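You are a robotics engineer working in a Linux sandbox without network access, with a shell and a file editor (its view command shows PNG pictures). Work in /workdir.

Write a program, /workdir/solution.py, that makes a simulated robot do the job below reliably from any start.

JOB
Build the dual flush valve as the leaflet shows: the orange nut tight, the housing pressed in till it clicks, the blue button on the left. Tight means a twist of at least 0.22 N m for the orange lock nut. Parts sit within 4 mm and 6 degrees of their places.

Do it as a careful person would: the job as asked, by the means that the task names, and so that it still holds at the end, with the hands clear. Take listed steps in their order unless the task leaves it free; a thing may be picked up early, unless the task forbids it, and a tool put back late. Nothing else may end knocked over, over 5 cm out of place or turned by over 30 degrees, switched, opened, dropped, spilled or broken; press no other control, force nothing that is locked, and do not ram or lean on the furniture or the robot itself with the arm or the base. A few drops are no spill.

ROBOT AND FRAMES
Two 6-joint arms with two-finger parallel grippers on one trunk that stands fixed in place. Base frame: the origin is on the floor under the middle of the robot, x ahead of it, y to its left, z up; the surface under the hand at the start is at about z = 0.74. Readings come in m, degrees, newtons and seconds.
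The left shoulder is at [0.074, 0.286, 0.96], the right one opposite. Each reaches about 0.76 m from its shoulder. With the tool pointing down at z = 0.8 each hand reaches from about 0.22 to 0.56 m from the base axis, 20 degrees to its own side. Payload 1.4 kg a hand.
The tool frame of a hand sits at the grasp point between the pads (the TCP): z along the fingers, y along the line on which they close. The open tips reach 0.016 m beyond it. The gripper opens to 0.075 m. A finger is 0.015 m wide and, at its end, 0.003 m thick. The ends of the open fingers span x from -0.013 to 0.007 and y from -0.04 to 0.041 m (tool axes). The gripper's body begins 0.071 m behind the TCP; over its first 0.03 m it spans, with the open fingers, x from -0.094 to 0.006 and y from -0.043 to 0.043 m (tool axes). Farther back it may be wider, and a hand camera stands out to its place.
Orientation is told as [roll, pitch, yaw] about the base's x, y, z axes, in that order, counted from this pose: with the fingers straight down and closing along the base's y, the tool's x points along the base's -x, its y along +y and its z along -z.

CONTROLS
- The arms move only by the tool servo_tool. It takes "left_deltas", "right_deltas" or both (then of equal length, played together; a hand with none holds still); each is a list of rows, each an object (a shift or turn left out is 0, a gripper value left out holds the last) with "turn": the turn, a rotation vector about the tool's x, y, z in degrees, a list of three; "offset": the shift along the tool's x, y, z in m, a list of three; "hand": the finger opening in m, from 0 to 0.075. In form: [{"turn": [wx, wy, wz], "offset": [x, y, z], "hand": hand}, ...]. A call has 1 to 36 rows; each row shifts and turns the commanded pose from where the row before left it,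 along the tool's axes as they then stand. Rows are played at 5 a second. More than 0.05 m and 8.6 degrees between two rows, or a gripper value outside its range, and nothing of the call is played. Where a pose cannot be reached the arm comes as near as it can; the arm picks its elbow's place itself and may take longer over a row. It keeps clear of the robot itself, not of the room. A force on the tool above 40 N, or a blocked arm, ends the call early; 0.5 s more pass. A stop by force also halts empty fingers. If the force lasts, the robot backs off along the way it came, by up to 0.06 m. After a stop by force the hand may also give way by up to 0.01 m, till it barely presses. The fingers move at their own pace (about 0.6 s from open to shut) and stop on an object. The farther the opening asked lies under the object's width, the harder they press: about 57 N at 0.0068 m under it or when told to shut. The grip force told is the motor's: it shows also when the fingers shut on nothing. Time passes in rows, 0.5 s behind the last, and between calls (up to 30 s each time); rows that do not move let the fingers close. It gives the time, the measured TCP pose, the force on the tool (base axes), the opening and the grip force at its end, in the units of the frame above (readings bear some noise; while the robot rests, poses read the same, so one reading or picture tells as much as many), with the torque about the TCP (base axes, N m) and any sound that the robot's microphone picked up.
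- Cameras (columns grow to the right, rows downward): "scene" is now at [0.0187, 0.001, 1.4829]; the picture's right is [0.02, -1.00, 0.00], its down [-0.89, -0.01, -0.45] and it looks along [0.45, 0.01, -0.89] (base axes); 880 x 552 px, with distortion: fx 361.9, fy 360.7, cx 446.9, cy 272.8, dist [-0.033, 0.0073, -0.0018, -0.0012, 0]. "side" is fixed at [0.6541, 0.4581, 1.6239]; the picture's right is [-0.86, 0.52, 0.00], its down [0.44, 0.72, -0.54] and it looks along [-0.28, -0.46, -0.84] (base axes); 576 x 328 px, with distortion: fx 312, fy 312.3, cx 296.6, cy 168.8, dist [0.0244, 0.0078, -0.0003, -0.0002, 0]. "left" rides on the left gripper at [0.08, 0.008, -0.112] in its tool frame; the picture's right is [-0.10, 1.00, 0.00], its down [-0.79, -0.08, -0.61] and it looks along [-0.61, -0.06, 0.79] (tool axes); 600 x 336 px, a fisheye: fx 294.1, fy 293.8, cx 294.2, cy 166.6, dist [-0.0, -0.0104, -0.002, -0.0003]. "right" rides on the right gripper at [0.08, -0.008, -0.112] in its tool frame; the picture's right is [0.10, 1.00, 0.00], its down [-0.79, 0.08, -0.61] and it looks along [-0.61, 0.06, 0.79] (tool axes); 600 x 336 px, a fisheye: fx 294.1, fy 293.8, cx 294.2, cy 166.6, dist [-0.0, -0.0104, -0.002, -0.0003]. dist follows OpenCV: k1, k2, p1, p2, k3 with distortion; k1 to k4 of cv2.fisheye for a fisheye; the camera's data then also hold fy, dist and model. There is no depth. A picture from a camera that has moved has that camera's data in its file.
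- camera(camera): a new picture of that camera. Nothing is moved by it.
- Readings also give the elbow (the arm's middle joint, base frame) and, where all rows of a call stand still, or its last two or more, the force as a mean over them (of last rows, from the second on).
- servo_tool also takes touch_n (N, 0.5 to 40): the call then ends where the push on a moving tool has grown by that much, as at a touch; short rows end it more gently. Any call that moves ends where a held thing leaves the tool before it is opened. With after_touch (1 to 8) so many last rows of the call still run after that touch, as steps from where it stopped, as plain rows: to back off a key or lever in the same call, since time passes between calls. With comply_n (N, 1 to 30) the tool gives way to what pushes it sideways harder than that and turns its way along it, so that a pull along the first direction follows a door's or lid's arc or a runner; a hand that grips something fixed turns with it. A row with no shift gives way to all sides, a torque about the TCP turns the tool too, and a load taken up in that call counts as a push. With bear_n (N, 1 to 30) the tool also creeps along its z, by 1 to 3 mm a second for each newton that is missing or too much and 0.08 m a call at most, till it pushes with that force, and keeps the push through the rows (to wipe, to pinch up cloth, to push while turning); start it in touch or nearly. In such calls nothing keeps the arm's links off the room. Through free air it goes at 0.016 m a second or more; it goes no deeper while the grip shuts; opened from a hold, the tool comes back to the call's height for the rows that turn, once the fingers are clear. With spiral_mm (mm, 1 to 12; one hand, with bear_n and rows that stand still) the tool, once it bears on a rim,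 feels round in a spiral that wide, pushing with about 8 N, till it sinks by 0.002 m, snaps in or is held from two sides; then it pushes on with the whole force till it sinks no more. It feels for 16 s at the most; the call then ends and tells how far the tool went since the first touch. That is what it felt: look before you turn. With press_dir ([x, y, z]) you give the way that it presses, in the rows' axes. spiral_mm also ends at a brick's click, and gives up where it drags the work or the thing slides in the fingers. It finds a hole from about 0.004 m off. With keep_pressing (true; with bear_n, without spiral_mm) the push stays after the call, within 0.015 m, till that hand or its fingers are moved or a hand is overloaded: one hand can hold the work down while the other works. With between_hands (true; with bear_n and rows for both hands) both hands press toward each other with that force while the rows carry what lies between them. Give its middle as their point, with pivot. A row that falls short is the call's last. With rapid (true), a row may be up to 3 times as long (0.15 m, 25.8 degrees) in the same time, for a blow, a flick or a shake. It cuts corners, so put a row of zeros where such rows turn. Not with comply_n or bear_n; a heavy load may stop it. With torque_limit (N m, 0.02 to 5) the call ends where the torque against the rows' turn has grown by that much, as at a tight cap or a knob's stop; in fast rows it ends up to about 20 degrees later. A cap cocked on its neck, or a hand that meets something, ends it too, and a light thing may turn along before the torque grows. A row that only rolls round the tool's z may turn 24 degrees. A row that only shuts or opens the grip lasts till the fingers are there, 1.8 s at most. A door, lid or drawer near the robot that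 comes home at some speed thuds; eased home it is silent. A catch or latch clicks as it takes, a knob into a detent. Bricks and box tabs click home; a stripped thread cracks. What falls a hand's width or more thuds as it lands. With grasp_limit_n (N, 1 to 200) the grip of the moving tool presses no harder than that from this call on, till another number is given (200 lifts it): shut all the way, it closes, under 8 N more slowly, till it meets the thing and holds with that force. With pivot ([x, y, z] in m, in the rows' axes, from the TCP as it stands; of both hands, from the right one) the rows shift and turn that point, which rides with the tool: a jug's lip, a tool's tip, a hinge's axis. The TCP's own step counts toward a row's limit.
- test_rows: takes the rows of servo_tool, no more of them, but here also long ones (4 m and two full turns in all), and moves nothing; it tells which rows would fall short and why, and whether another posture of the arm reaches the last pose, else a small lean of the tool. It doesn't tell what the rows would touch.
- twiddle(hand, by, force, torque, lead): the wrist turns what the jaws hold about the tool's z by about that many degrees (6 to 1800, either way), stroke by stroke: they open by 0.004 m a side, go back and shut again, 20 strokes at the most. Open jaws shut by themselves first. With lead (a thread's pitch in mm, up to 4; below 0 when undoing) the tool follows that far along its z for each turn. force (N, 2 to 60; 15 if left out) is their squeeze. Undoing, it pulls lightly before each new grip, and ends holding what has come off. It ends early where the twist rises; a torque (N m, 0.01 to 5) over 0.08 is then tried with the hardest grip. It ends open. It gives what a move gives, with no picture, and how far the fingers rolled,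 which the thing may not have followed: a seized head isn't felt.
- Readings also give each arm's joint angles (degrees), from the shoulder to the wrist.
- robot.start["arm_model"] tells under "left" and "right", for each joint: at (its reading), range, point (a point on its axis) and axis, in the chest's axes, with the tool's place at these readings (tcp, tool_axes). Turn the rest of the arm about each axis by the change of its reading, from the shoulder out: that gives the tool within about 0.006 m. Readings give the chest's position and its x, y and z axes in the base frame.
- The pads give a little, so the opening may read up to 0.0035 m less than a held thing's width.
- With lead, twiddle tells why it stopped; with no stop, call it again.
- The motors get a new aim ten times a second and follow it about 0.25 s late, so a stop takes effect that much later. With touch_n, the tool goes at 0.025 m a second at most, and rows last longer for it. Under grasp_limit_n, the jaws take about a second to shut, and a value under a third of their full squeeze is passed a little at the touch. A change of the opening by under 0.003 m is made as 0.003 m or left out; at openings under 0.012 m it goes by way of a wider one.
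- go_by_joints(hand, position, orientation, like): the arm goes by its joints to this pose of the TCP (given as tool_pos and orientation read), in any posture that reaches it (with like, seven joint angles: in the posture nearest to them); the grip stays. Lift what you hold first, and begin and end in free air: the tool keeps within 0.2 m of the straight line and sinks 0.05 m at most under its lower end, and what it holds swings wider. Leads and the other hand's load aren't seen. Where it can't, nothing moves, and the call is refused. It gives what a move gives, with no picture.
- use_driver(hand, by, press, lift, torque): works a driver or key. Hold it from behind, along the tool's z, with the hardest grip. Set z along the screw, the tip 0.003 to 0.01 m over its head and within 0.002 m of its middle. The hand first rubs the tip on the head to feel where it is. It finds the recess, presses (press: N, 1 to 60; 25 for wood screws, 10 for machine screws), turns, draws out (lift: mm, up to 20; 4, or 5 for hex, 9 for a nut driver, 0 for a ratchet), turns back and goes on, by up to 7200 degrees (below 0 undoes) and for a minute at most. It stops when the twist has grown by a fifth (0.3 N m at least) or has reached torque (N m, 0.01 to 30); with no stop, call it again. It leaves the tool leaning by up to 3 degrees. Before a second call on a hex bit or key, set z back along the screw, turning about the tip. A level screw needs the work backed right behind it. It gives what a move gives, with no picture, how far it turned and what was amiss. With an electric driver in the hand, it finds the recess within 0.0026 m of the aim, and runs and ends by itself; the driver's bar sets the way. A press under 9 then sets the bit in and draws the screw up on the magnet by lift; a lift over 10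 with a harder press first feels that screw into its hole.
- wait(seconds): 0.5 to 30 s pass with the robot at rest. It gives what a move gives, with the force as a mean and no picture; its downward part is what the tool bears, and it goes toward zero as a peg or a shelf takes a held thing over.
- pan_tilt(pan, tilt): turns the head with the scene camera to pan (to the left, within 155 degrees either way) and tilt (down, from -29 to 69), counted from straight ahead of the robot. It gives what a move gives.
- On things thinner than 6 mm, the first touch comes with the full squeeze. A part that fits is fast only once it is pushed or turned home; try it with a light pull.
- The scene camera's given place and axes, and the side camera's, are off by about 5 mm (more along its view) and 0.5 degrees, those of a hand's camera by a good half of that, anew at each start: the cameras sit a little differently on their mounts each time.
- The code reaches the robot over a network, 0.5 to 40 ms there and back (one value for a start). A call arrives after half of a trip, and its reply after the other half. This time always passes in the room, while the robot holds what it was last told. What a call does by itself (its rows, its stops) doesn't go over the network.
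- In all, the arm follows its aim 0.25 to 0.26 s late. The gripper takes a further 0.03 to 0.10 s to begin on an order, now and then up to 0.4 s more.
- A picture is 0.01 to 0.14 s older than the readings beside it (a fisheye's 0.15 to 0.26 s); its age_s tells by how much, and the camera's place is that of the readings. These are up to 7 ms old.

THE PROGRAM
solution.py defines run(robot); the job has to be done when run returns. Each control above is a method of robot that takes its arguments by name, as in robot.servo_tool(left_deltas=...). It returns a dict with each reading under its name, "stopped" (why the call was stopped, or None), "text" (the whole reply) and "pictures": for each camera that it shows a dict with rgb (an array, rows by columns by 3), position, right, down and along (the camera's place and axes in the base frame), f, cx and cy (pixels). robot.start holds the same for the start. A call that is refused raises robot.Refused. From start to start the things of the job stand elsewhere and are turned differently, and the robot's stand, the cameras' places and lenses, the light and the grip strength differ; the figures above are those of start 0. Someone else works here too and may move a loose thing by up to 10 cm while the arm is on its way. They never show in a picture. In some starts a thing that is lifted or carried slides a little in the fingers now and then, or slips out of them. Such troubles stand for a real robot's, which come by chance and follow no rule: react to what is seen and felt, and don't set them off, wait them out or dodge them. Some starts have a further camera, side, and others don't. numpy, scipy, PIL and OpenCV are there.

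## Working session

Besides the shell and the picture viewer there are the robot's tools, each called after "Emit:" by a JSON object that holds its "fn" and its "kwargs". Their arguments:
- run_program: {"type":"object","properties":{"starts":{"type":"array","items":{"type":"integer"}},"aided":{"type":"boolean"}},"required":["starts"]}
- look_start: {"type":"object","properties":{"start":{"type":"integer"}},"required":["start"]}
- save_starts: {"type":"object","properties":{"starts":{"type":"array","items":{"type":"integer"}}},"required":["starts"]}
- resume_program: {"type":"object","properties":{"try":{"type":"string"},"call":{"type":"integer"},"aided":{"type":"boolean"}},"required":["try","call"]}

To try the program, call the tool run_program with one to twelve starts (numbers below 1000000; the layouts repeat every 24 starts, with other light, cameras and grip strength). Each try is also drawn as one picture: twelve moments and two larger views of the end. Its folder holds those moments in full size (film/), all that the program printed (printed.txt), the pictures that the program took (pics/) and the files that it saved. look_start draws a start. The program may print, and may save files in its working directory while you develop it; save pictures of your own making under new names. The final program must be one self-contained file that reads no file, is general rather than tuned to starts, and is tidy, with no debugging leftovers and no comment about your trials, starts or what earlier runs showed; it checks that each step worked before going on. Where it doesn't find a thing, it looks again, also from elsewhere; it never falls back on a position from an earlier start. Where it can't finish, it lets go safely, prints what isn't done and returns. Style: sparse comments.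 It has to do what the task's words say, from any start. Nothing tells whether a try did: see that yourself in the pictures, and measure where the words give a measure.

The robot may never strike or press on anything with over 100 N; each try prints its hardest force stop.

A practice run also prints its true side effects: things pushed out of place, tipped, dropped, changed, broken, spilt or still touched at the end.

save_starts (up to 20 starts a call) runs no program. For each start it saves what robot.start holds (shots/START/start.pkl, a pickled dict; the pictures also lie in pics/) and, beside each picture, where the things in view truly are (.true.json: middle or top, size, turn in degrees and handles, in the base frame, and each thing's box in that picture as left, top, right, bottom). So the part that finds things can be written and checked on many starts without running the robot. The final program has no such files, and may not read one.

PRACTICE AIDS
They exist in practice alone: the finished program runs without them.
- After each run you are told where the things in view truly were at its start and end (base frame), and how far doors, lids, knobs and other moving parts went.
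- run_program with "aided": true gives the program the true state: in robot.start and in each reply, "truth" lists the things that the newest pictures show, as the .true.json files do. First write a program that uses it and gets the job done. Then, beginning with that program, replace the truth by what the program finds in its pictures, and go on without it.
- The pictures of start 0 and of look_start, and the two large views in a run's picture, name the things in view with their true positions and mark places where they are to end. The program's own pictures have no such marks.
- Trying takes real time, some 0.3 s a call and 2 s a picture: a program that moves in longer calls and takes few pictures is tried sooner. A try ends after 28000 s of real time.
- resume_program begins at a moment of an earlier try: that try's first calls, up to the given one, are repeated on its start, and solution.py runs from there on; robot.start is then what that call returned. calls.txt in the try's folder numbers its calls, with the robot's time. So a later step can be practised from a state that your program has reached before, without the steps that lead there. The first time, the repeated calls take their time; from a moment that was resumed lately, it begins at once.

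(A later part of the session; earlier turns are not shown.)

```bash
cd /workdir && cat src/a_geom.py src/b_vision.py
```

```text
"""Builds the dual flush valve, guided by edge models fitted to the hand cameras' pictures."""
from functools import lru_cache
from itertools import product

import cv2
import numpy as np
from scipy import ndimage
from scipy.linalg import block_diag
from scipy.spatial.distance import cdist
from scipy.spatial.transform import Rotation

MM = 1e-3
DEG = np.pi / 180
UP = np.array([0.0, 0.0, 1.0])
HANDS = ("left", "right")
SIDE = {"left": 1, "right": -1}
DOWN = np.diag([-1.0, 1.0, -1.0])
TABLE_Z, BOARD_Z = 0.740, 0.749


class Trouble(Exception):
    """A step that did not work out."""


# ---------------------------------------------------------------- poses

def unit(v):
    return v / np.maximum(np.linalg.norm(v, axis=-1, keepdims=True), 1e-12)


def rot(v):
    return cv2.Rodrigues(np.array(v, float))[0]


def rotvec(r):
    return Rotation.from_matrix(r).as_rotvec()


def pose(p=(0, 0, 0), r=None):
    t = np.eye(4)
    t[:3, 3] = p
    if r is not None:
        t[:3, :3] = r
    return t


def upright(p, yaw=0.0):
    return pose(p, rot(UP * yaw))


def inv(t):
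    return pose(-t[:3, :3].T @ t[:3, 3], t[:3, :3].T)


def apply(t, points):
    return np.asarray(points) @ t[:3, :3].T + t[:3, 3]


def nudge(t, d):
    """The pose t shifted by d[:3] and turned about its origin by d[3:], in the parent's axes."""
    return pose(t[:3, 3] + d[:3], rot(d[3:]) @ t[:3, :3])


def gap(a, b):
    """The nudge that takes b to a."""
    return np.r_[a[:3, 3] - b[:3, 3], rotvec(a[:3, :3] @ b[:3, :3].T)]


def yaw_of(t):
    return np.arctan2(t[1, 0] - t[0, 1], t[0, 0] + t[1, 1])


def lean_of(t):
    return np.arccos(np.clip(t[2, 2], -1, 1))


def wrap(angle, period=2 * np.pi):
    return (angle + period / 2) % period - period / 2


def heading(azimuth):
    return np.array([np.cos(azimuth), np.sin(azimuth), 0.0])


def attitude(azimuth, tilt):
    """Tool axes for fingers that point down, leaning by tilt toward azimuth."""
    return rot(UP * azimuth) @ rot((0, -tilt, 0)) @ DOWN


# ---------------------------------------------------------------- arm

def linkage(hand, q):
    """The tool's pose, and a point on each joint's axis with its direction."""
    s = SIDE[hand]
    steps = ((0.06, 0.3 * s, 0.96), (0.02, 0, 0), (0, 0, 0.264), (-0.06, 0, 0.245), (0, 0, 0.074), (0, 0, 0))
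    axes = np.array([[0, 0, -s], [0, 1, 0], [0, 1, 0], [0, 1, 0], [-s, 0, 0], [0, 1, 0]], float)
    p, r, points, dirs = np.zeros(3), np.eye(3), [], []
    for step, axis, angle in zip(steps, axes, q):
        p = p + r @ step
        points.append(p)
        dirs.append(r @ axis)
        r = r @ rot(axis * angle)
    t = pose(p + r @ (0.044, -0.1663 * s, 0), r @ np.array([[1, 0, 0], [0, 0, -s], [0, s, 0]]))
    return t, np.array(points), np.array(dirs)


def forward(hand, q):
    return linkage(hand, q)[0]


def inverse(hand, t):
    s, upper, fore = SIDE[hand], 0.264, np.hypot(0.06, 0.245)
    x, z = t[:3, 0], t[:3, 2]
    wrist = t[:3, 3] - 0.044 * x - 0.1663 * z - (0.06, 0.3 * s, 0.96)
    azimuth = np.arctan2(wrist[1], wrist[0])
    out, across = heading(azimuth), heading(azimuth + np.pi / 2)
    link = unit(z - across * (z @ across))
    knuckle = wrist - 0.074 * link
    radius, height = knuckle @ out - 0.02, knuckle[2]
    c = (radius ** 2 + height ** 2 - upper ** 2 - fore ** 2) / (2 * upper * fore)
    if abs(c) > 1:
        return None
    bend = np.arccos(c)
    q2 = np.arctan2(radius, height) - np.arctan2(fore * np.sin(bend), upper + fore * c)
    q3 = bend + np.arctan2(0.06, 0.245)
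    q4 = np.arctan2(link @ out, link[2]) % (2 * np.pi) - q2 - q3
    u = out * link[2] - UP * (link @ out)
    return np.array([-s * azimuth, q2, q3, q4, np.arctan2(z @ link, -s * (z @ across)),
                     s * np.arctan2(t[:3, 1] @ u, x @ u)])


# ---------------------------------------------------------------- edge models

BRIGHT = np.ones(3) / np.sqrt(3)
ANY = np.zeros(3)


def ticks(a, b):
    return np.linspace(a, b, int(np.clip((b - a) / 8 + 2, 2, 16)))


def outside(beyond):
    return np.linalg.norm(np.maximum(beyond, 0), axis=1) + np.minimum(beyond.max(1), 0)


class Shape:
    """Solids that hide things and edges to look for; given in mm, kept in m.

    An edge's hint is the change of colour met on crossing it outward.
    """

    def __init__(self):
        self.tubes, self.hulls, self.walls, self.edges = [], [], [], []
        self.skin = np.zeros((0, 3))

    def circle(self, radius, z, at=(0, 0), hint=ANY):
        a = np.linspace(0, 2 * np.pi, int(np.clip(4 * radius, 20, 64)), endpoint=False)
        out = np.c_[np.cos(a), np.sin(a), 0 * a]
        self._add(out * radius + (*at, z), np.cross(UP, out), out, hint)
        return self

    def line(self, a, b, out=UP, hint=ANY, step=2.5):
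        a, b = np.array(a, float), np.array(b, float)
        n = max(2, int(np.linalg.norm(b - a) / step))
        self._add(a + (b - a) * ((np.arange(n) + 0.5) / n)[:, None], unit(b - a), np.array(out, float), hint)
        return self

    def rect(self, half_x, half_y, z, at=(0, 0), hint=ANY, step=2.5, trim=1.0):
        for s in (-1, 1):
            x, y = at[0] + s * half_x, at[1] + s * half_y
            self.line((x, at[1] - half_y + trim, z), (x, at[1] + half_y - trim, z), (s, 0, 0), hint, step)
            self.line((at[0] - half_x + trim, y, z), (at[0] + half_x - trim, y, z), (0, s, 0), hint, step)
        return self

    def wall(self, radius, z0, z1, at=(0, 0), hint=ANY):
        n = int(np.clip((z1 - z0) / 1.5, 2, 30))
        z = z0 + (z1 - z0) * (np.arange(n) + 0.5) / n
        self.walls.append((np.array(at) * MM, radius * MM, z * MM, hint))
        return self

    def tube(self, outer, z0, z1, bore=0.0, at=(0, 0)):
        self.tubes.append(np.array([*at, bore, outer, z0, z1]) * MM)
        self._cover([(*at, z) + outer * heading(a) for z in ticks(z0, z1) for a in np.arange(16) * np.pi / 8])
        return self

    def block(self, half_x, half_y, z0, z1, at=(0, 0)):
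        """A box with all its edges."""
        for x in (-half_x, half_x):
            for y in (-half_y, half_y):
                self.line((at[0] + x, at[1] + y, z0 + 1), (at[0] + x, at[1] + y, z1 - 1), (x, y, 0))
        return self.rect(half_x, half_y, z0, at).rect(half_x, half_y, z1, at).box(half_x, half_y, z0, z1, at)

    def box(self, half_x, half_y, z0, z1, at=(0, 0)):
        self._cover([(at[0] + x, at[1] + y, z)
                     for x in ticks(-half_x, half_x) for y in ticks(-half_y, half_y) for z in (z0, z1)])
        return self.hull([(1, 0, 0, at[0] + half_x), (-1, 0, 0, half_x - at[0]), (0, 1, 0, at[1] + half_y),
                          (0, -1, 0, half_y - at[1]), (0, 0, 1, z1), (0, 0, -1, -z0)])

    def hull(self, planes):
        """A solid in which a x + b y + c z <= d for each plane (a, b, c, d)."""
        planes = np.array(planes, float)
        self.hulls.append(planes / np.linalg.norm(planes[:, :3], axis=1, keepdims=True) * (1, 1, 1, MM))
        return self

    def _cover(self, points):
        self.skin = np.vstack([self.skin, np.array(points) * MM])
        self.middle = (self.skin.min(0) + self.skin.max(0)) / 2
        self.radius = np.linalg.norm(self.skin - self.middle, axis=1).max()

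    def _add(self, points, along, out, hint):
        self.edges.append(np.hstack([points * MM] + [np.broadcast_to(v, points.shape) for v in (along, out, hint)]))

    def outline(self, eye):
        """Rows of point, tangent, outward direction and hint, as seen from eye."""
        rows = list(self.edges)
        for at, radius, z, hint in self.walls:
            to_eye = eye[:2] - at
            turn = np.arccos(min(1.0, radius / max(np.linalg.norm(to_eye), 1e-9)))
            for s in (-1, 1):
                out = heading(np.arctan2(to_eye[1], to_eye[0]) + s * turn)
                row = np.tile(np.r_[at + radius * out[:2], 0, UP, out, hint], (len(z), 1))
                row[:, 2] = z
                rows.append(row)
        return np.vstack(rows)

    def hides(self, eye, points, grow):
        """Which points lie behind this shape's solids, these grown by so much."""
        ray = points - eye
        ray = np.where(np.abs(ray) < 1e-9, 1e-9, ray)
        hidden = np.zeros(len(points), bool)
        for planes in self.hulls:
            rate = ray @ planes[:, :3].T + 1e-12
            t = (planes[:, 3] + grow - planes[:, :3] @ eye) / rate
            hidden |= np.where(rate < 0, t, 0).max(1, initial=0) < np.where(rate > 0, t, 1).min(1, initial=1)
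        for x, y, bore, outer, z0, z1 in self.tubes:
            a, b = (z0 - grow - eye[2]) / ray[:, 2], (z1 + grow - eye[2]) / ray[:, 2]
            t0, t1 = np.maximum(np.minimum(a, b), 0), np.minimum(np.maximum(a, b), 1)
            start, flat = eye[:2] - (x, y), ray[:, :2]
            nearest = np.clip(-(flat @ start) / (flat ** 2).sum(1), t0, np.maximum(t0, t1))
            r = [np.linalg.norm(start + flat * t[:, None], axis=1) for t in (nearest, t0, t1)]
            hidden |= (t0 < t1) & (r[0] < outer + grow) & (np.maximum(r[1], r[2]) > bore - grow)
        return hidden

    def distance(self, points):
        """About how far each point lies outside the solids."""
        nearest = np.full(len(points), np.inf)
        for planes in self.hulls:
            beyond = points @ planes[:, :3].T - planes[:, 3]
            nearest = np.minimum(nearest, outside(beyond))
        for x, y, bore, outer, z0, z1 in self.tubes:
            r, z = np.hypot(points[:, 0] - x, points[:, 1] - y), points[:, 2]
            nearest = np.minimum(nearest, outside(np.c_[r - outer, (bore or -1) - r, z0 - z, z - z1]))
        return nearest


class Picture:
    def __init__(self, data):
        self.data = data
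        self.rgb = cv2.GaussianBlur(np.asarray(data["rgb"], np.float32), (0, 0), 0.5)
        self.focal = np.array([data["f"], data.get("fy", data["f"])])
        self.centre = np.array([data["cx"], data["cy"]])
        self.dist = np.array(data.get("dist", np.zeros(5)), float)
        self.fisheye = data.get("model") == "fisheye"
        u, _, vt = np.linalg.svd(np.array([data["right"], data["down"], data["along"]], float).T)
        self.told = pose(data["position"], u @ vt)
        self.camera = self.told
        self.free = np.zeros(self.rgb.shape[:2], np.uint8)
        self.free[3:-3, 3:-3] = 1
        if self.fisheye:
            v, u = np.indices(self.free.shape)
            self.free[np.hypot(u - self.centre[0], v - self.centre[1]) > 0.99 * data["f"]] = 0

    def project(self, points):
        k = self.dist
        r = np.maximum(np.hypot(points[..., 0], points[..., 1]), 1e-9)
        if self.fisheye:
            a = np.arctan2(r, points[..., 2])
            b = np.minimum(a * a, 2.5)
            flat = points[..., :2] * (a * (1 + b * (k[0] + b * (k[1] + b * (k[2] + b * k[3])))) / r)[..., None]
        else:
            x, y = (points[..., i] / np.maximum(points[..., 2], 1e-3) for i in (0, 1))
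            b = np.minimum(x * x + y * y, 3.0)
            g = 1 + b * (k[0] + b * (k[1] + b * k[4]))
            flat = np.stack([x * g + 2 * k[2] * x * y + k[3] * (b + 2 * x * x),
                             y * g + 2 * k[3] * x * y + k[2] * (b + 2 * y * y)], -1)
        return flat * self.focal + self.centre

    def rays(self, pixels):
        pixels = np.asarray(pixels, float).reshape(-1, 1, 2)
        k = np.array([[self.focal[0], 0, self.centre[0]], [0, self.focal[1], self.centre[1]], [0, 0, 1]])
        flat = (cv2.fisheye if self.fisheye else cv2).undistortPoints(pixels, k, self.dist).reshape(-1, 2)
        return unit(np.c_[flat, np.ones(len(flat))])

    def shows(self, pixels, mask=None):
        mask = self.free if mask is None else mask
        u = np.clip(np.rint(pixels[..., 0]), 0, mask.shape[1] - 1).astype(int)
        v = np.clip(np.rint(pixels[..., 1]), 0, mask.shape[0] - 1).astype(int)
        return mask[v, u] > 0

    def colours(self, pixels):
        flat = pixels.reshape(-1, 2).astype(np.float32)
        grid = np.resize(flat, (len(flat) // 256 + 1, 256, 2))
        values = cv2.remap(self.rgb, grid[..., 0], grid[..., 1], cv2.INTER_CUBIC, borderMode=cv2.BORDER_REPLICATE)
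        return values.reshape(-1, 3)[:len(flat)].reshape(*pixels.shape[:-1], 3)


class Term:
    """A shape in a picture; place(x) is its pose in the camera's frame for the unknowns x."""

    def __init__(self, picture, shape, place, screens=(), mask=None, weight=1.0):
        self.picture, self.shape, self.place = picture, shape, place
        self.screens, self.mask, self.weight = screens, mask, weight

    def sample(self, x):
        t = self.place(x)
        eye = inv(t)[:3, 3]
        rows = self.shape.outline(eye)
        points = apply(t, rows[:, :3])
        pixels = self.picture.project(points)
        keep = self.picture.shows(pixels, self.mask) & (points[:, 2] > 0.01)
        keep &= ~self.shape.hides(eye, rows[:, :3], -0.25 * MM)
        for shape, place, grow in self.screens:
            back = inv(place(x))
            keep[keep] = ~shape.hides(back[:3, 3], apply(back, points[keep]), grow)
        rows, pixels = rows[keep], pixels[keep]
        along, out = (self.picture.project(apply(t, rows[:, :3] + 1e-4 * rows[:, i:i + 3])) - pixels for i in (3, 6))
        normal = unit(along)[:, ::-1] * (1, -1)
        normal *= np.where((normal * out).sum(1) < 0, -1, 1)[:, None]
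        self.points, self.hints, self.pixels, self.normal = rows[:, :3], rows[:, 9:], pixels, normal
        return len(rows)

    def slopes(self, x, basis):
        """How far each sample moves along its normal for each column of basis, in pixels."""
        moved = np.array([apply(self.place(x + 0.01 * b), self.points) for b in basis.T])
        return ((self.picture.project(moved) - self.pixels) * self.normal).sum(2).T / 0.01

    def peaks(self, reach):
        """For each half pixel along the normals: where the best edge near it lies, and its strength."""
        s = np.arange(-2 * reach - 2, 2 * reach + 3) / 2
        line = self.pixels[:, None] + self.normal[:, None] * s[:, None]
        along = (self.normal[:, ::-1] * (1, -1))[:, None]
        colour = sum(self.picture.colours(line + along * k) for k in (-1.2, 0, 1.2)) / 3
        slope = colour[:, 2:] - colour[:, :-2]
        size = np.where(self.hints.any(1)[:, None], np.einsum("nsc,nc->ns", slope, self.hints),
                        np.linalg.norm(slope, axis=2))
        before, here, after = size[:, :-2], size[:, 1:-1], size[:, 2:]
        floor = 3.0 + 0.03 * colour[:, 2:-2].mean(2)
        peak = (here >= before) & (here > after) & (here > floor) & self.picture.shows(line[:, 2:-2], self.mask)
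        spot = s[2:-2] + 0.25 * np.clip((before - after) / np.minimum(before - 2 * here + after, -1e-6), -1, 1)
        strength = np.where(peak, (here - floor) / (np.maximum(here, floor) + floor), 0)
        return spot, strength


def nearest_edges(spot, strength, width):
    """Tables over the half pixels: the edge that draws most there, and how strongly."""
    grid = (np.arange(spot.shape[1]) - spot.shape[1] // 2) / 2
    order = np.argsort(-strength, axis=1)[:, :10]
    spot, strength = np.take_along_axis(spot, order, 1), np.take_along_axis(strength, order, 1)
    draw = strength[:, None] / (1 + ((spot[:, None] - grid[:, None]) / width) ** 2)
    best = draw.argmax(2)
    return np.take_along_axis(spot, best, 1), np.take_along_axis(strength, best, 1)


class Fit:
    """Finds the unknowns that lay the terms' edges on those of their pictures.

    The prior has mean 0 and the covariance spread @ spread.T; a vector means its diagonal.
    """

    NOISE = 1.2

    def __init__(self, terms, spread, tries=150, start=None):
        self.terms = terms
        self.basis = np.diag(spread)[:, np.asarray(spread) > 0] if np.ndim(spread) == 1 else spread
        self.z = np.zeros(self.basis.shape[1]) if start is None else np.linalg.lstsq(self.basis, start, None)[0]
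        self.info = np.eye(len(self.z))
        self.support = self.score = 0.0
        self.counts, self.supports = [0] * len(terms), [0.0] * len(terms)
        if tries:
            self._round(None, (4.0, 2.0, 1.0), tries)
        for reach, widths in ((5, (1.5, 1.0)), (3, (0.8,)), (3, (0.7,))):
            self._round(reach, widths, 1)
        self.x = self.basis @ self.z
        self.cov = self.basis @ np.linalg.inv(self.info) @ self.basis.T

    def _round(self, reach, widths, tries):
        x = self.basis @ self.z
        self.counts = [term.sample(x) for term in self.terms]
        live = [term for term, n in zip(self.terms, self.counts) if n]
        if not live:
            return
        slopes = np.vstack([term.slopes(x, self.basis) for term in live])
        weight = np.concatenate([np.full(len(term.pixels), term.weight) for term in live]) / self.NOISE ** 2
        if reach is None:
            reach = int(np.clip(2.5 * np.percentile(np.linalg.norm(slopes, axis=1), 85) + 3, 4, 45))
        spot, strength = (np.vstack(part) for part in zip(*(term.peaks(reach) for term in live)))
        steps = np.random.default_rng(0).normal(size=(tries, len(self.z))) * np.linspace(0, 1.3, tries)[:, None]
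        rows = np.arange(len(slopes))
        for width in widths:
            where, power = nearest_edges(spot, strength, width)
            for turn in range(6):
                shift = steps @ slopes.T
                index = np.clip(np.rint(2 * shift).astype(int) + 2 * reach, 0, 4 * reach)
                miss = where[rows, index] - shift
                near = 1 / (1 + (miss / width) ** 2)
                draw = power[rows, index] * near
                if turn == 5:
                    break
                w = draw * near * weight
                info = (slopes.T * w[:, None]) @ slopes + np.eye(len(self.z))
                pull = (w * miss) @ slopes - steps - self.z
                steps = steps + np.linalg.solve(info, pull[..., None])[..., 0]
            gain = draw @ weight * max(width, 1.0) ** 2 - ((steps + self.z) ** 2).sum(1)
            order = np.argsort(-gain)
            steps = steps[order[:max(1, len(steps) // 2)]]
        best = order[0]
        self.z, self.info, self.score = self.z + steps[0], info[best], gain[best]
        self.support = draw[best].mean()
        self.miss, self.draw = miss[best], draw[best]
        self.supports = [d.mean() if len(d) else 0.0 for d in np.split(draw[best], np.cumsum(self.counts)[:-1])]
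```

```bash
cd /workdir && cat src/c_shapes.py src/d_arm.py
```

```text
# ---------------------------------------------------------------- gripper, fixtures and parts

FINGER_TIP = 16 * MM
FINGER_BACK = np.array([(6.6, 2.9, 15), (6.8, 4.25, 7), (6.9, 5.6, -1), (7.0, 7.0, -10), (7.1, 10.65, -20),
                        (7.2, 14.35, -29), (7.3, 17.55, -37), (7.4, 20.8, -45), (7.5, 23.8, -53)])
FINGER_FACE = np.array([(-2.8, 2.1, 14), (-9.9, 2.1, 8), (-16.7, 2.05, 2), (-24.75, 2, -8), (-33.7, 1.95, -19),
                        (-42.6, 1.9, -30)])


def finger_edges(width):
    shape, w = Shape(), width / 2 / MM
    for s in (-1, 1):
        for path, out in ((FINGER_BACK, s), (FINGER_FACE, -s)):
            path = (path + (0, w, 0)) * (1, s, 1)
            for a, b in zip(path, path[1:]):
                shape.line(a, b, (0, out, 0), BRIGHT, 2.0)
        for k in (0.6, 0.7):
            shape.line((6.1, s * (w + k), 16), (6.1, s * (w + k + 1.3), 16), (1, 0, 1), BRIGHT)
    return shape


@lru_cache(None)
def gripper_solid(millimetres):
    shape, w = Shape(), millimetres / 2
    for s in (-1, 1):
        common = [(1, 0, 0, 7), (0, -s, 0, -w - 1.5), (-1, 0, 0.87, 19.5), (0, 0, 1, 16), (0, 0, -1, 75)]
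        shape.hull(common + [(0, s, 0.165, w + 5.4)])
        shape.hull(common + [(0, s, 0.4, w + 3), (0, s, 0, w + 27)])
    return shape.box(50, 64, -90, -63, (-42, 0)).tube(30, -200, -90, 0, (-44, 0))


@lru_cache(None)
def gripper_balls(millimetres):
    """Rows of centre and radius that outline the gripper, its camera and the wrist."""
    w, balls = millimetres / 2 + 1.5, []
    for z in (16, 13, 10, 6, 2, -3, -9, -16, -24, -32, -40, -48, -56):
        thick = np.interp(-z, -FINGER_BACK[:, 2], FINGER_BACK[:, 1]) - 1.5
        far = np.interp(-z, (-16, -2, 30, 48), (-1, -17, -48, -90))
        for k in np.linspace(0, 1, int((6.6 - far) / (5 if z > 0 else 10)) + 2):
            for y in (w, w + thick * (1 - 0.5 * k)):
                balls += [(6.6 + (far - 6.6) * k, s * y, z, 0) for s in (-1, 1)]
    span = max(w + 18, 42)
    balls += [(x, y, -74, 8) for x in np.linspace(-86, -2, 8) for y in np.linspace(-span, span, 9)]
    balls += [(x, 0, -120, 5) for x in range(0, 80, 10)] + [(86, y, -119, 14) for y in (-8, 8)]
    balls += [(-44, 0, z, 36) for z in (-110, -130, -150, -170)]
    return np.array(balls) * MM


SOCKET_Y = 45.0
PEGS = ((65, -115), (65, -165))
HOLDERS = ((65, -240), (65, -300))
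MAT_X, MAT_HALF = -20.4, (147.1, 387.9)
STRIP = np.array([-46.7, 0, 11.6])


def outlet_shape():
    s = Shape().rect(55, 75, 11.6, step=4).box(55, 75, 0, 11.6)
    s.rect(5.2, 30, STRIP[2], STRIP[:2], -unit(np.array([1, 0.8, -1.8])))
    s.rect(27, 56.1, 17.2, trim=3, step=3).box(27, 56.1, 11.6, 17.2)
    s.circle(25, 35.5).circle(19, 35.5).wall(25, 19, 35.5).tube(25, 17.2, 35.5, 19).tube(19, 17.2, 28)
    s.wall(6, 31.5, 67).circle(4.2, 70).tube(6, 20, 68.5)
    for at in ((0, SOCKET_Y), (0, -SOCKET_Y)):
        s.circle(10, 34.8, at).circle(6.2, 33.8, at, BRIGHT).wall(10, 19, 34.8, at).tube(10, 17.2, 34.8, 7.2, at)
    return s


def board_shape():
    s = Shape().rect(*MAT_HALF, 0, (MAT_X, 0), BRIGHT, 8).box(150, 390, -9, 0, (MAT_X, 0))
    for at in PEGS:
        s.circle(13, 25.6, at).circle(2.9, 25.6, at, BRIGHT).wall(13, 2, 25.6, at).tube(13, 0, 25.6, 2.9, at)
    for at in HOLDERS:
        s.circle(11.1, 13.7, at).wall(11.1, 1, 13.7, at).tube(11.1, 0, 13.7, 6.2, at)
    return s


def sleeve(shape, outer, z0, z1, bore):
    return shape.circle(outer, z0).circle(outer, z1).wall(outer, z0, z1).tube(outer, z0, z1, bore)


def seal_shape():
    s = sleeve(Shape(), 17.8, 0, 4.1, 6.5)
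    return s.circle(12, 14.8).wall(12, 4.1, 14.8).tube(12, 0, 14.8, 6.5).circle(6.5, 14.8).circle(6.5, 0)


def tube_shape():
    s = sleeve(Shape(), 14, 0, 5.7, 6.5)
    return s.circle(10, 80).wall(10, 5.7, 80).tube(10, 0, 80, 6.5).circle(6.5, 80).circle(6.5, 0)


def float_shape(height):
    return sleeve(Shape(), 17.5, 0, height, 11.3).circle(11.3, height - 0.3).circle(11.3, 0.3)


def cage_shape():
    s = sleeve(sleeve(Shape(), 24.7, 0, 4, 18.5), 21.5, 73, 82, 18.5)
    return s.circle(18.5, 82).circle(18.5, 0).wall(21.5, 8, 73).tube(21.5, 4, 73, 18.5)


def nut_shape():
    return sleeve(Shape(), 28.7, 0, 19, 25.3).tube(28.7, 15, 19, 22).circle(22, 19).circle(25.3, 0)


def leg_shape():
    s = Shape().wall(6, 1, 125.3).circle(6, 125.3).circle(6, 0).tube(6, 0, 125.3)
    return s.wall(3.5, 125.3, 135).circle(3, 136).tube(3.2, 125.3, 136)


def bridge_shape():
    s = Shape()
    for z in (0, 11):
        s.rect(15.5, 55.5, z, trim=3).rect(9.3, 21.4, z, hint=BRIGHT)
        s.circle(3.9, z, (0, SOCKET_Y), BRIGHT).circle(3.9, z, (0, -SOCKET_Y), BRIGHT)
    return s.box(15.5, 55.5, 0, 11)


def housing_shape():
    s = Shape().rect(17, 30, 24, trim=2).rect(17, 30, 8, trim=2).box(17, 30, 8, 24).block(9, 21, 0, 8)
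    for y in (-13.8, 13.8):
        s.rect(12.2, 12.6, 24, (0, y), BRIGHT)
    return s


def button_shape(dot):
    return Shape().block(11.2, 11.2, 26, 48).circle(dot, 48, hint=-BRIGHT).wall(2.5, 1, 26).tube(2.5, 0, 26)
# ---------------------------------------------------------------- soft arms

LIMITS = np.radians([[-148, 173], [-88, 118], [14, 175], [-88, 88], [2, 178], [-118, 118]])
STIFFNESS = np.array([80.0, 80.0, 80.0, 10.0, 10.0, 10.0])
LAG = np.radians([0.25, 1.0, 0.65, 0.6, 0.6, 0.6])
SCATTER = np.radians([0.05, 0.12, 0.3, 0.08, 0.07, 0.08])
OPEN = 0.075

# An arm's error state: joint offsets, sag, base shift, tool shift and turn, and play in the joints.
OFFSET, SAG, BASE, TIP, PLAY = slice(0, 6), slice(6, 9), slice(9, 12), slice(12, 18), slice(18, 24)
PLAY_SPREAD = np.radians([0.2, 0.2, 0.2, 0.3, 0.3, 0.3])
ARM_SPREAD = np.r_[[1.5 * DEG] * 6, [3 * DEG] * 3, [2 * MM] * 3, [1 * MM] * 3, [0.3 * DEG] * 3, PLAY_SPREAD]


def pose_read(reply, hand):
    turn = Rotation.from_euler("xyz", reply[hand + "_orientation"], degrees=True).as_matrix()
    return pose(reply[hand + "_tool_pos"], turn @ DOWN)


def row_between(a, b):
    step = inv(a) @ b
    return {"offset": step[:3, 3].round(4).tolist(), "turn": np.degrees(rotvec(step[:3, :3])).round(2).tolist()}


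class Arm:
    """Keeps the commanded joint angles, and a model of where the tool truly is at given readings."""

    def __init__(self, robot, hand, error):
        self.robot, self.hand, self.error = robot, hand, error
        self.other = self.parent = self.held = None
        self.read(robot.start)
        self.aim = self.q_seen = self.q
        self.ordered = pose_read(robot.start, hand)
        self.opening = OPEN
        self.told_mount = inv(pose_read(robot.start, hand)) @ Picture(robot.start["pictures"][hand]).told
        self.mount = self.told_mount

    def read(self, reply):
        self.q = inverse(self.hand, pose_read(reply, self.hand))
        if self.q is None:
            self.q = np.radians(np.delete(reply[self.hand + "_joint angles"], 2))
        self.width = reply[self.hand + "_grip_width"]
        self.force = np.array(reply[self.hand + "_contact_force"])
        self.torque = np.array(reply[self.hand + "_wrist_torque"])

    def bend(self, q, error):
        pitch = np.cumsum(q[1:4])
        reach = np.array([0.264 * np.sin(pitch[0]), 0.252 * np.sin(pitch[1] - 0.24), 0.15 * np.sin(pitch[2])])
        sag = np.r_[0, error[SAG] * np.cumsum(reach[::-1])[::-1], 0, 0]
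        return error[OFFSET] + sag + error[PLAY]

    def true(self, q, error=None):
        error = self.error if error is None else error
        return pose(error[BASE]) @ forward(self.hand, q + self.bend(q, error)) @ nudge(np.eye(4), error[TIP])

    def solve(self, tool, margin=3 * DEG):
        """The readings at which the tool is truly at this pose, or None."""
        links = inverse(self.hand, pose(-self.error[BASE]) @ tool @ inv(nudge(np.eye(4), self.error[TIP])))
        if links is None:
            return None
        q = links - self.bend(links - self.bend(links, self.error), self.error)
        return q if np.all((q > LIMITS[:, 0] + margin) & (q < LIMITS[:, 1] - margin)) else None

    @property
    def pose(self):
        return self.true(self.q)

    def jacobian(self, point):
        tool, points, axes = linkage(self.hand, self.q)
        return np.hstack([np.cross(axes, apply(tool, point) - points), axes]).T

    def balls(self, q, width):
        """Rows of centre and radius that outline the gripper and the arm."""
        gripper = gripper_balls(round(width / MM))
        joints = linkage(self.hand, q)[1]
        links = np.vstack([np.linspace(joints[i], joints[i + 1], n) for i, n in ((1, 7), (2, 7), (3, 3))])
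        return np.vstack([np.c_[apply(self.true(q), gripper[:, :3]), gripper[:, 3]], np.c_[links, [0.055] * 17]])

    def command(self, aims, rest=3, **options):
        aims = [np.clip(q, LIMITS[:, 0] + 0.3 * DEG, LIMITS[:, 1] - 0.3 * DEG) for q in aims]
        rows, last = [], self.aim
        for aim in aims:
            step = gap(forward(self.hand, aim), forward(self.hand, last))
            n = int(max(np.linalg.norm(step[:3]) / 0.04, np.linalg.norm(step[3:]) / (7 * DEG))) + 1
            for q in np.linspace(last, aim, n + 1)[1:]:
                rows.append(row_between(self.ordered, forward(self.hand, q)))
                self.ordered = self.ordered @ pose(rows[-1]["offset"], rot(np.radians(rows[-1]["turn"])))
            last = aim
        rows += [{}] * rest
        rows[0] = {**rows[0], "hand": self.opening}
        for i in range(0, len(rows), 36):
            reply = self.robot.servo_tool(**{self.hand + "_deltas": rows[i:i + 36]}, **options)
            self.read(reply)
            self.other.read(reply)
        self.aim = last
        return reply

    def follow(self, path, rest=4, **options):
        """Goes through these readings, aiming ahead of each joint by its friction."""
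        lead, last, aims = np.clip(self.aim - self.q, -1.5 * LAG, 1.5 * LAG), self.q, []
        for q in path:
            moves = np.abs(q - last) > 0.15 * DEG
            lead = np.where(moves, LAG * np.sign(q - last), lead)
            last = np.where(moves, q, last)
            aims.append(q + lead)
        return self.command(aims, rest, **options)

    def trim(self, goal, frame, tolerance):
        """One small step that brings the frame riding on the tool nearer to goal, by as few joints as will do."""
        miss = gap(goal, self.pose @ frame) / tolerance
        slopes = self.jacobian(frame[:3, 3]) / tolerance[:, None]
        lead, best = self.aim - self.q, (np.inf, None)
        for code in range(1, 64):
            use = (code >> np.arange(6) & 1) > 0
            step = np.zeros(6)
            part = slopes[:, use]
            step[use] = np.linalg.solve(part.T @ part + np.eye(use.sum()) / (3 * DEG) ** 2, part.T @ miss)
            slack = np.maximum(LAG - lead * np.sign(step), 0) / LAG
            noise = use * SCATTER * (1 + 0.5 * np.minimum(slack, 1)) * np.linalg.norm(slopes, axis=0)
            best = min(best, (np.sum((miss - slopes @ step) ** 2) + np.sum(noise ** 2), code, step))
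        step = best[2]
        way = np.sign(step)
        self.command([np.where(way != 0, self.q + step + way * np.maximum(lead * way, 0.8 * LAG), self.aim)])

    def settle(self, goal, frame, tolerance, tries=10):
        for _ in range(tries):
            if self.near(goal, frame, tolerance):
                return True
            self.trim(goal, frame, tolerance)
        return self.near(goal, frame, tolerance)

    def near(self, goal, frame, tolerance):
        miss = gap(goal, self.pose @ frame) / tolerance
        return max(np.hypot(*miss[:2]), abs(miss[2]), np.hypot(*miss[3:5]), abs(miss[5])) < 1
```

```bash
cd /workdir && cat src/e_scene.py src/g_plan.py dev/build.py dev/vis.py dev/fake.py dev/exp3.py
```

```text
# ---------------------------------------------------------------- what is known of the scene

def spread(centre, sizes, origin):
    """Nudges of a frame at origin that shift and turn it about the pose centre by these mm and degrees."""
    r = centre[:3, :3]
    swing = np.cross(r.T, origin - centre[:3, 3]).T
    return np.block([[r, swing], [np.zeros((3, 3)), r]]) * (np.array(sizes) * np.repeat([MM, DEG], 3))


class Fixture:
    def __init__(self, shape, state):
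        self.shape, self.state, self.parent = shape, state, None

    @property
    def pose(self):
        return upright((self.state[0], self.state[1], BOARD_Z), self.state[2])


class Part:
    """A part rides on its parent: the board, the outlet or an arm."""

    def __init__(self, name, shape):
        self.name, self.shape = name, shape
        self.parent = self.local = None

    @property
    def pose(self):
        return self.parent.pose @ self.local

    def attach(self, parent, world):
        self.parent, self.local = parent, inv(parent.pose) @ world


class Scene:
    """One Kalman filter over both arms' errors and the places of board and outlet."""

    def __init__(self, robot):
        self.robot = robot
        self.state = np.r_[np.zeros(48), 0.46, 0.03, 0, 0.46, 0.03, 0]
        self.cov = np.diag(np.r_[ARM_SPREAD, ARM_SPREAD, np.zeros(6)] ** 2)
        self.arms = [Arm(robot, hand, self.state[24 * i:24 * i + 24]) for i, hand in enumerate(HANDS)]
        self.arms[0].other, self.arms[1].other = self.arms[::-1]
        self.board, self.outlet = Fixture(board_shape(), self.state[48:51]), Fixture(outlet_shape(), self.state[51:])
        self.anchors = self.arms + [self.board, self.outlet]
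        self.parts = []

    def loosen(self, shift, turn, apart=0.1):
        """Allows for board and outlet having moved, together and a share of that apart."""
        self.cov[48:, 48:] += np.kron([[1, 1], [1, 1 + apart ** 2]], np.diag([shift, shift, turn]) ** 2)

    def shoot(self, arm):
        picture = Picture(self.robot.camera(camera=arm.hand)["pictures"][arm.hand])
        picture.arm = arm
        q = inverse(arm.hand, picture.told @ inv(arm.told_mount))
        arm.q = arm.q if q is None else q
        return picture

    def _age(self):
        keep, fresh = np.ones(54), np.zeros(54)
        for i, arm in enumerate(self.arms):
            share = np.exp(-np.abs(arm.q - arm.q_seen) / (12 * DEG) - 0.003)
            keep[24 * i:][PLAY], fresh[24 * i:][PLAY] = share, (1 - share ** 2) * PLAY_SPREAD ** 2
            arm.q_seen = arm.q
        self.state *= keep
        self.cov = self.cov * np.outer(keep, keep) + np.diag(fresh)
        self.loosen(0.05 * MM, 0.02 * DEG, 1.0)

    def _nudges(self, change):
        """How a change of the state would nudge the anchors."""
        before, kept = [a.pose for a in self.anchors], self.state.copy()
        self.state += change
        after = [a.pose for a in self.anchors]
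        self.state[:] = kept
        return np.concatenate([gap(a, b) for a, b in zip(after, before)])

    def screens(self, things, place):
        out = [(thing, thing.shape, place(thing), 1 * MM) for thing in things]
        return out + [(arm, gripper_solid(round(arm.width / MM)), place(arm), 1.5 * MM) for arm in self.arms]

    def fit(self, pictures, free=None, tries=60):
        """Fits board, outlet and the free parts, each with its spread, to new pictures. Nothing is taken over yet."""
        free = free or {}
        self._age()
        values, vectors = np.linalg.eigh(self.cov)
        root = vectors * np.sqrt(np.maximum(values, 0))
        u, s, vt = np.linalg.svd(np.array([self._nudges(1e-3 * c) for c in root.T]).T / 1e-3, full_matrices=False)
        things = self.anchors + list(free)
        known = [self.board, self.outlet] + [part for part in self.parts if part.parent]
        start = {thing: thing.pose for thing in self.anchors}

        def world(thing, x):
            base = start[thing] if thing in start else world(thing.parent, x) @ thing.local
            return nudge(base, x[6 * things.index(thing):][:6]) if thing in things else base

        terms = []
        for picture in pictures:
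            def place(thing, arm=picture.arm):
                return lambda x: inv(world(arm, x) @ arm.mount) @ world(thing, x)
            screens = self.screens(known, place)
            for thing in things[2:]:
                terms.append(Term(picture, thing.shape, place(thing), [s[1:] for s in screens if s[0] is not thing]))
                terms[-1].thing = thing
        fit = Fit(terms, block_diag((u * s)[:, :18], *free.values()), tries)
        fit.gain, fit.poses = root @ vt[:18].T, {thing: world(thing, fit.x) for thing in things}
        return fit

    def accept(self, fit):
        self.state += fit.gain @ fit.z[:18]
        self.cov -= fit.gain @ (np.eye(18) - np.linalg.inv(fit.info)[:18, :18]) @ fit.gain.T
        for thing, world in fit.poses.items():
            if thing.parent:
                thing.local = inv(fit.poses[thing.parent]) @ world
        for term in fit.terms:
            term.picture.camera = inv(fit.poses[self.board]) @ fit.poses[term.picture.arm] @ term.picture.arm.mount

    def fit_mount(self, arm, shots):
        """Finds how the camera sits from pictures of the fingers, each with its opening."""
        terms = [Term(picture, finger_edges(width), lambda x: inv(nudge(arm.told_mount, x))) for picture, width in shots]
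        fit = Fit(terms, np.repeat([3 * MM, 0.3 * DEG], 3))
        arm.mount = nudge(arm.told_mount, fit.x)
        return fit.support > 0.35
# ---------------------------------------------------------------- free space

ROOM = Shape().box(1500, 1500, 600, TABLE_Z / MM).box(300, 600, 600, 870, (-145, 0)).tube(40, 800, 1500, 0, (0, 0))
SHOULDERS = Shape().tube(70, 860, 1010, 0, (60, 300)).tube(70, 860, 1010, 0, (60, -300))
LEAFLET = Shape().box(4, 330, 0, 330)
UNSEEN = Shape().box(220, 500, 0, 140)
RAISE = np.array([0, -1.0, 0, 1.0, 0, 0])
TRAVEL_GAP = 22 * MM


class Space:
    """The obstacles that one arm has to mind, as they stand now."""

    def __init__(self, scene, arm, other=True, moved=None):
        self.arm = arm
        places = {part: part.pose for part in scene.parts if part.parent and part.parent not in scene.arms}
        places.update(moved or {})
        self.solids = [(thing.shape, thing.pose) for thing in (scene.board, scene.outlet)]
        self.solids += [(part.shape, place) for part, place in places.items() if place is not None]
        self.solids += [(ROOM, np.eye(4)), (LEAFLET, scene.board.pose @ pose((0.145, 0, -0.009), rot((0, 32 * DEG, 0))))]
        if any(part.parent is None for part in scene.parts):
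            self.solids.append((UNSEEN, scene.board.pose))
        self.solids = [(shape, inv(place), apply(place, shape.middle)) for shape, place in self.solids]
        self.rival = self.outline(arm.other, arm.other.q, arm.other.width) if other else None

    @staticmethod
    def outline(arm, q, width):
        balls = arm.balls(q, width)
        if arm.held:
            skin = apply(arm.true(q) @ arm.held.local, arm.held.shape.skin)
            balls = np.vstack([np.c_[skin, np.zeros(len(skin))], balls])
        return balls

    def clearance(self, q, width, loaded=True, enough=30 * MM):
        balls = self.outline(self.arm, q, width) if loaded else self.arm.balls(q, width)
        points, radii = balls[:, :3], balls[:, 3]
        least = min(enough, (SHOULDERS.distance(points[:-17]) - radii[:-17]).min())
        for shape, back, middle in self.solids:
            near = np.linalg.norm(points - middle, axis=1) - radii < shape.radius + least
            if near.any():
                least = min(least, (shape.distance(apply(back, points[near])) - radii[near]).min())
        if self.rival is not None:
            apart = cdist(points[::-2], self.rival[::-2, :3]) - radii[::-2, None] - self.rival[::-2, 3]
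            least = min(least, apart.min() - 10 * MM)
        return least

    def route(self, goal):
        """A path of readings to goal that rises as far as it takes to keep clear, or None."""
        arm = self.arm
        ends = [(arm.true(q)[:3, 3], self.clearance(q, arm.width)) for q in (arm.q, goal)]
        rises = np.radians([0, 5, 10, 16, 24, 34])
        for a, b in sorted(product(rises, rises), key=sum):
            corners = np.clip([arm.q, arm.q + a * RAISE, goal + b * RAISE, goal], *(LIMITS.T + [[2 * DEG], [-2 * DEG]]))
            path = np.vstack([between(p, q) for p, q in zip(corners, corners[1:])])
            for q in path[np.argsort(np.arange(len(path)) % 5, kind="stable")]:
                here = arm.true(q)[:3, 3]
                need = min(TRAVEL_GAP, *(free + 0.15 * np.linalg.norm(here - end) - 3 * MM for end, free in ends))
                if self.clearance(q, arm.width) < need:
                    break
            else:
                return path
        return None


def between(a, b):
    """Readings from a to b, one for each row, that start and end gently."""
    size = np.max(np.abs(b - a) / np.radians([4, 3.5, 4, 6, 7, 10]))
    share = np.linspace(0, 1, int(1.4 * size + 2.5) if size > 0.02 else 1)[1:, None]
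    return a + (b - a) * (0.4 * share + 0.3 * (1 - np.cos(np.pi * share)))


def awkward(q):
    """How far a posture is from a comfortable one."""
    slack = np.minimum(q - LIMITS[:, 0], LIMITS[:, 1] - q) / np.radians([20, 20, 35, 14, 35, 25])
    return 3 * np.sum(np.maximum(1 - slack, 0) ** 2) + 0.25 * (q[4] - np.pi / 2) ** 2 + 0.15 * q[5] ** 2


def viewpoint(space, target, distances, slopes, cost, ray=20 * DEG):
    """Readings that put target in the camera's clear view; cost(eye, azimuth) ranks them."""
    arm, options = space.arm, []
    for distance, slope, azimuth in product(distances, np.radians(slopes), np.radians(np.arange(-150, 151, 15))):
        eye = target - distance * (heading(azimuth) * np.sin(slope) - UP * np.cos(slope))
        turn = attitude(azimuth, slope - ray)
        q = arm.solve(pose(eye - turn @ arm.mount[:3, 3], turn), 6 * DEG)
        if q is not None:
            options.append((awkward(q) + cost(eye, azimuth), q))
    for _, q in sorted(options, key=lambda option: option[0]):
        if space.clearance(q, OPEN) > TRAVEL_GAP:
            yield q
import sys,glob
parts=[open(f).read().rstrip('\n') for f in sorted(glob.glob('/workdir/src/[a-z]_*.py'))]
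parts+=[open(f).read().rstrip('\n') for f in sys.argv[1:]]
open('/workdir/solution.py','w').write('\n\n\n'.join(parts)+'\n')
import sys,glob,pickle,json,time
sys.path+=['/workdir/dev','/workdir']
from mont import *
for _f in sorted(glob.glob('/workdir/src/[a-z]_*.py')): exec(compile(open(_f).read(),_f,'exec'))
np.set_printoptions(precision=2,suppress=True,linewidth=200)
def draw(terms,x,sc=3,crop=None,gam=0.7):
    pic=terms[0].picture
    im=(255*(np.asarray(pic.data['rgb'])/255.)**gam).astype(np.uint8)
    im=cv2.resize(im,None,fx=sc,fy=sc,interpolation=cv2.INTER_CUBIC)
    for k,t in enumerate(terms):
        if not t.sample(x): continue
        for u,v in t.pixels: cv2.circle(im,(int(((u+.5)*sc-.5)*16),int(((v+.5)*sc-.5)*16)),int(9 if sc>2 else 6),[(0,255,255),(255,0,255),(255,255,0),(0,255,0)][k%4],-1,cv2.LINE_AA,4)
    if crop is not None:
        u,v,w,h=crop; u=int(np.clip(u-w//2,0,im.shape[1]/sc-w)*sc); v=int(np.clip(v-h//2,0,im.shape[0]/sc-h)*sc)
        im=im[v:v+int(h*sc),u:u+int(w*sc)]
    return im
def read_pose(r,h): return pose(r[h+'_tool_pos'],Rotation.from_euler('xyz',r[h+'_orientation'],degrees=True).as_matrix()@DOWN)
class DimTerm(Term):
    def __init__(s,pic,make,place,cols,dcols,**k):
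        Term.__init__(s,pic,None,place,**k); s.make=make; s.cols=cols; s.dcols=dcols
    def sample(s,x):
        s.shape=s.make(x); n=Term.sample(s,x); s.eye=inv(s.place(x))[:3,3]
        if n:
            o=s.shape.outline(s.eye)[:,:3]; s.n=len(o); s.idx=np.linalg.norm(s.points[:,None]-o[None],axis=2).argmin(1)
        return n
    def slopes(s,x,basis):
        J=np.zeros((len(s.points),basis.shape[1]))
        for j,b in enumerate(basis.T):
            i=np.flatnonzero(b)[0]
            if i in s.dcols:
                for e in (1e-3,-1e-3):
                    o=s.make(x+e*b).outline(s.eye)
                    if len(o)==s.n: break
                P=apply(s.place(x+e*b),o[s.idx,:3])
            elif i in s.cols: e=1e-3; P=apply(s.place(x+e*b),s.points)
            else: continue
            J[:,j]=((s.picture.project(P)-s.pixels)*s.normal).sum(1)/e
        return J
def mount0(h):
    s=SIDE[h]; u,_,vt=np.linalg.svd(np.array([[-.0974*s,-.7868,-.6095],[.9953,-.077*s,-.0598*s],[0,-.6124,.7906]]))
    return pose([.0799,.0079*s,-.1111],u@vt)
"""Kinematic stand-in for dry runs."""
import pickle,numpy as np
class Fake:
    class Refused(Exception): pass
    def __init__(s,g,start):
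        s.g=g; s.start=start; s.T={h:g['pose_read'](start,h) for h in g['HANDS']}; s.w={h:.075 for h in s.T}; s.n=0
        s.M={h:g['inv'](s.T[h])@g['Picture'](start['pictures'][h]).told for h in s.T}
    def reply(s):
        r={'stopped':None,'text':''}
        for h,T in s.T.items():
            r[h+'_tool_pos']=T[:3,3]; r[h+'_orientation']=s.g['Rotation'].from_matrix(T[:3,:3]@s.g['DOWN']).as_euler('xyz',degrees=True)
            r[h+'_grip_width']=s.w[h]; r[h+'_contact_force']=r[h+'_wrist_torque']=[0,0,0]
        return r
    def servo_tool(s,**k):
        s.n+=1
        for h in s.T:
            for r in k.get(h+'_deltas',[]):
                assert np.linalg.norm(r.get('offset',0))<.05 and np.linalg.norm(r.get('turn',0))<8.6
                s.T[h]=s.T[h]@s.g['pose'](r.get('offset',(0,0,0)),s.g['rot'](np.radians(r.get('turn',(0,0,0))))); s.w[h]=r.get('hand',s.w[h])
        return s.reply()
    def camera(s,camera):
        c=s.T[camera]@s.M[camera]
        return {'pictures':{camera:{**s.start['pictures'][camera],'position':c[:3,3],'right':c[:3,0],'down':c[:3,1],'along':c[:3,2]}}}
import pickle,time
np.set_printoptions(precision=2,suppress=True,linewidth=200)
def run(robot):
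    sc=Scene(robot); shots=[]; sc.parts=[Part('x',None)]
    def go(a,q):
        p=Space(sc,a).route(q)
        if p is None: print('no route'); return False
        r=a.follow(p)
        if r['stopped'] or 'reach' in r['text'] or 'meet' in r['text']: print(r['text'][:300])
        return True
    def shot(a,tag):
        p=sc.shoot(a); shots.append({'cam':a.hand,'tag':tag,'pic':p.data,'q':{b.hand:b.q for b in sc.arms},'w':{b.hand:b.width for b in sc.arms}}); return p
    home=lambda a:a.solve(pose((.30,.36*SIDE[a.hand],1.02),attitude(0,45*DEG)))
    for a in sc.arms:
        go(a,home(a)); ps=[]
        for w in(.04,.075):
            a.opening=w; a.command([a.aim],5); ps.append((shot(a,'mount'),a.width))
        print(sc.fit_mount(a,ps),gap(a.mount,a.told_mount)/np.repeat([MM,DEG],3))
    o=[t for t in robot.start.get('truth',[]) if t['name']=='black work board']
    c=np.array(o[0]['centre'][:2])+(.02,0) if o else np.array([.46,.03])
    for k,a in enumerate(sc.arms):
        s=SIDE[a.hand]
        views=[((.45,.03),-45*s),((-.14,.22*s),0),((-.02,.25*s),15*s),((.1,.22*s),0),((-.02,.12*s),-75*s)]
        for i,(at,az) in enumerate(views):
            tg=np.r_[at if i==0 else c+at,BOARD_Z]
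            for q in viewpoint(Space(sc,a),tg,(.36,.40),(15,25,35,45),lambda eye,z:4*(z-az*DEG)**2+3*np.linalg.norm(eye-tg)+4*abs(np.linalg.norm((eye-tg)[:2])-.2)):
                if go(a,q): shot(a,'survey'); print(a.hand,i,a.pose[:3,3],a.q/DEG); break
            else: print('no view',i)
        go(a,home(a)); sc.state[48:]=np.r_[c,0,c,0]
    pickle.dump({'shots':shots,'start':robot.start},open('data.pkl','wb'))
```

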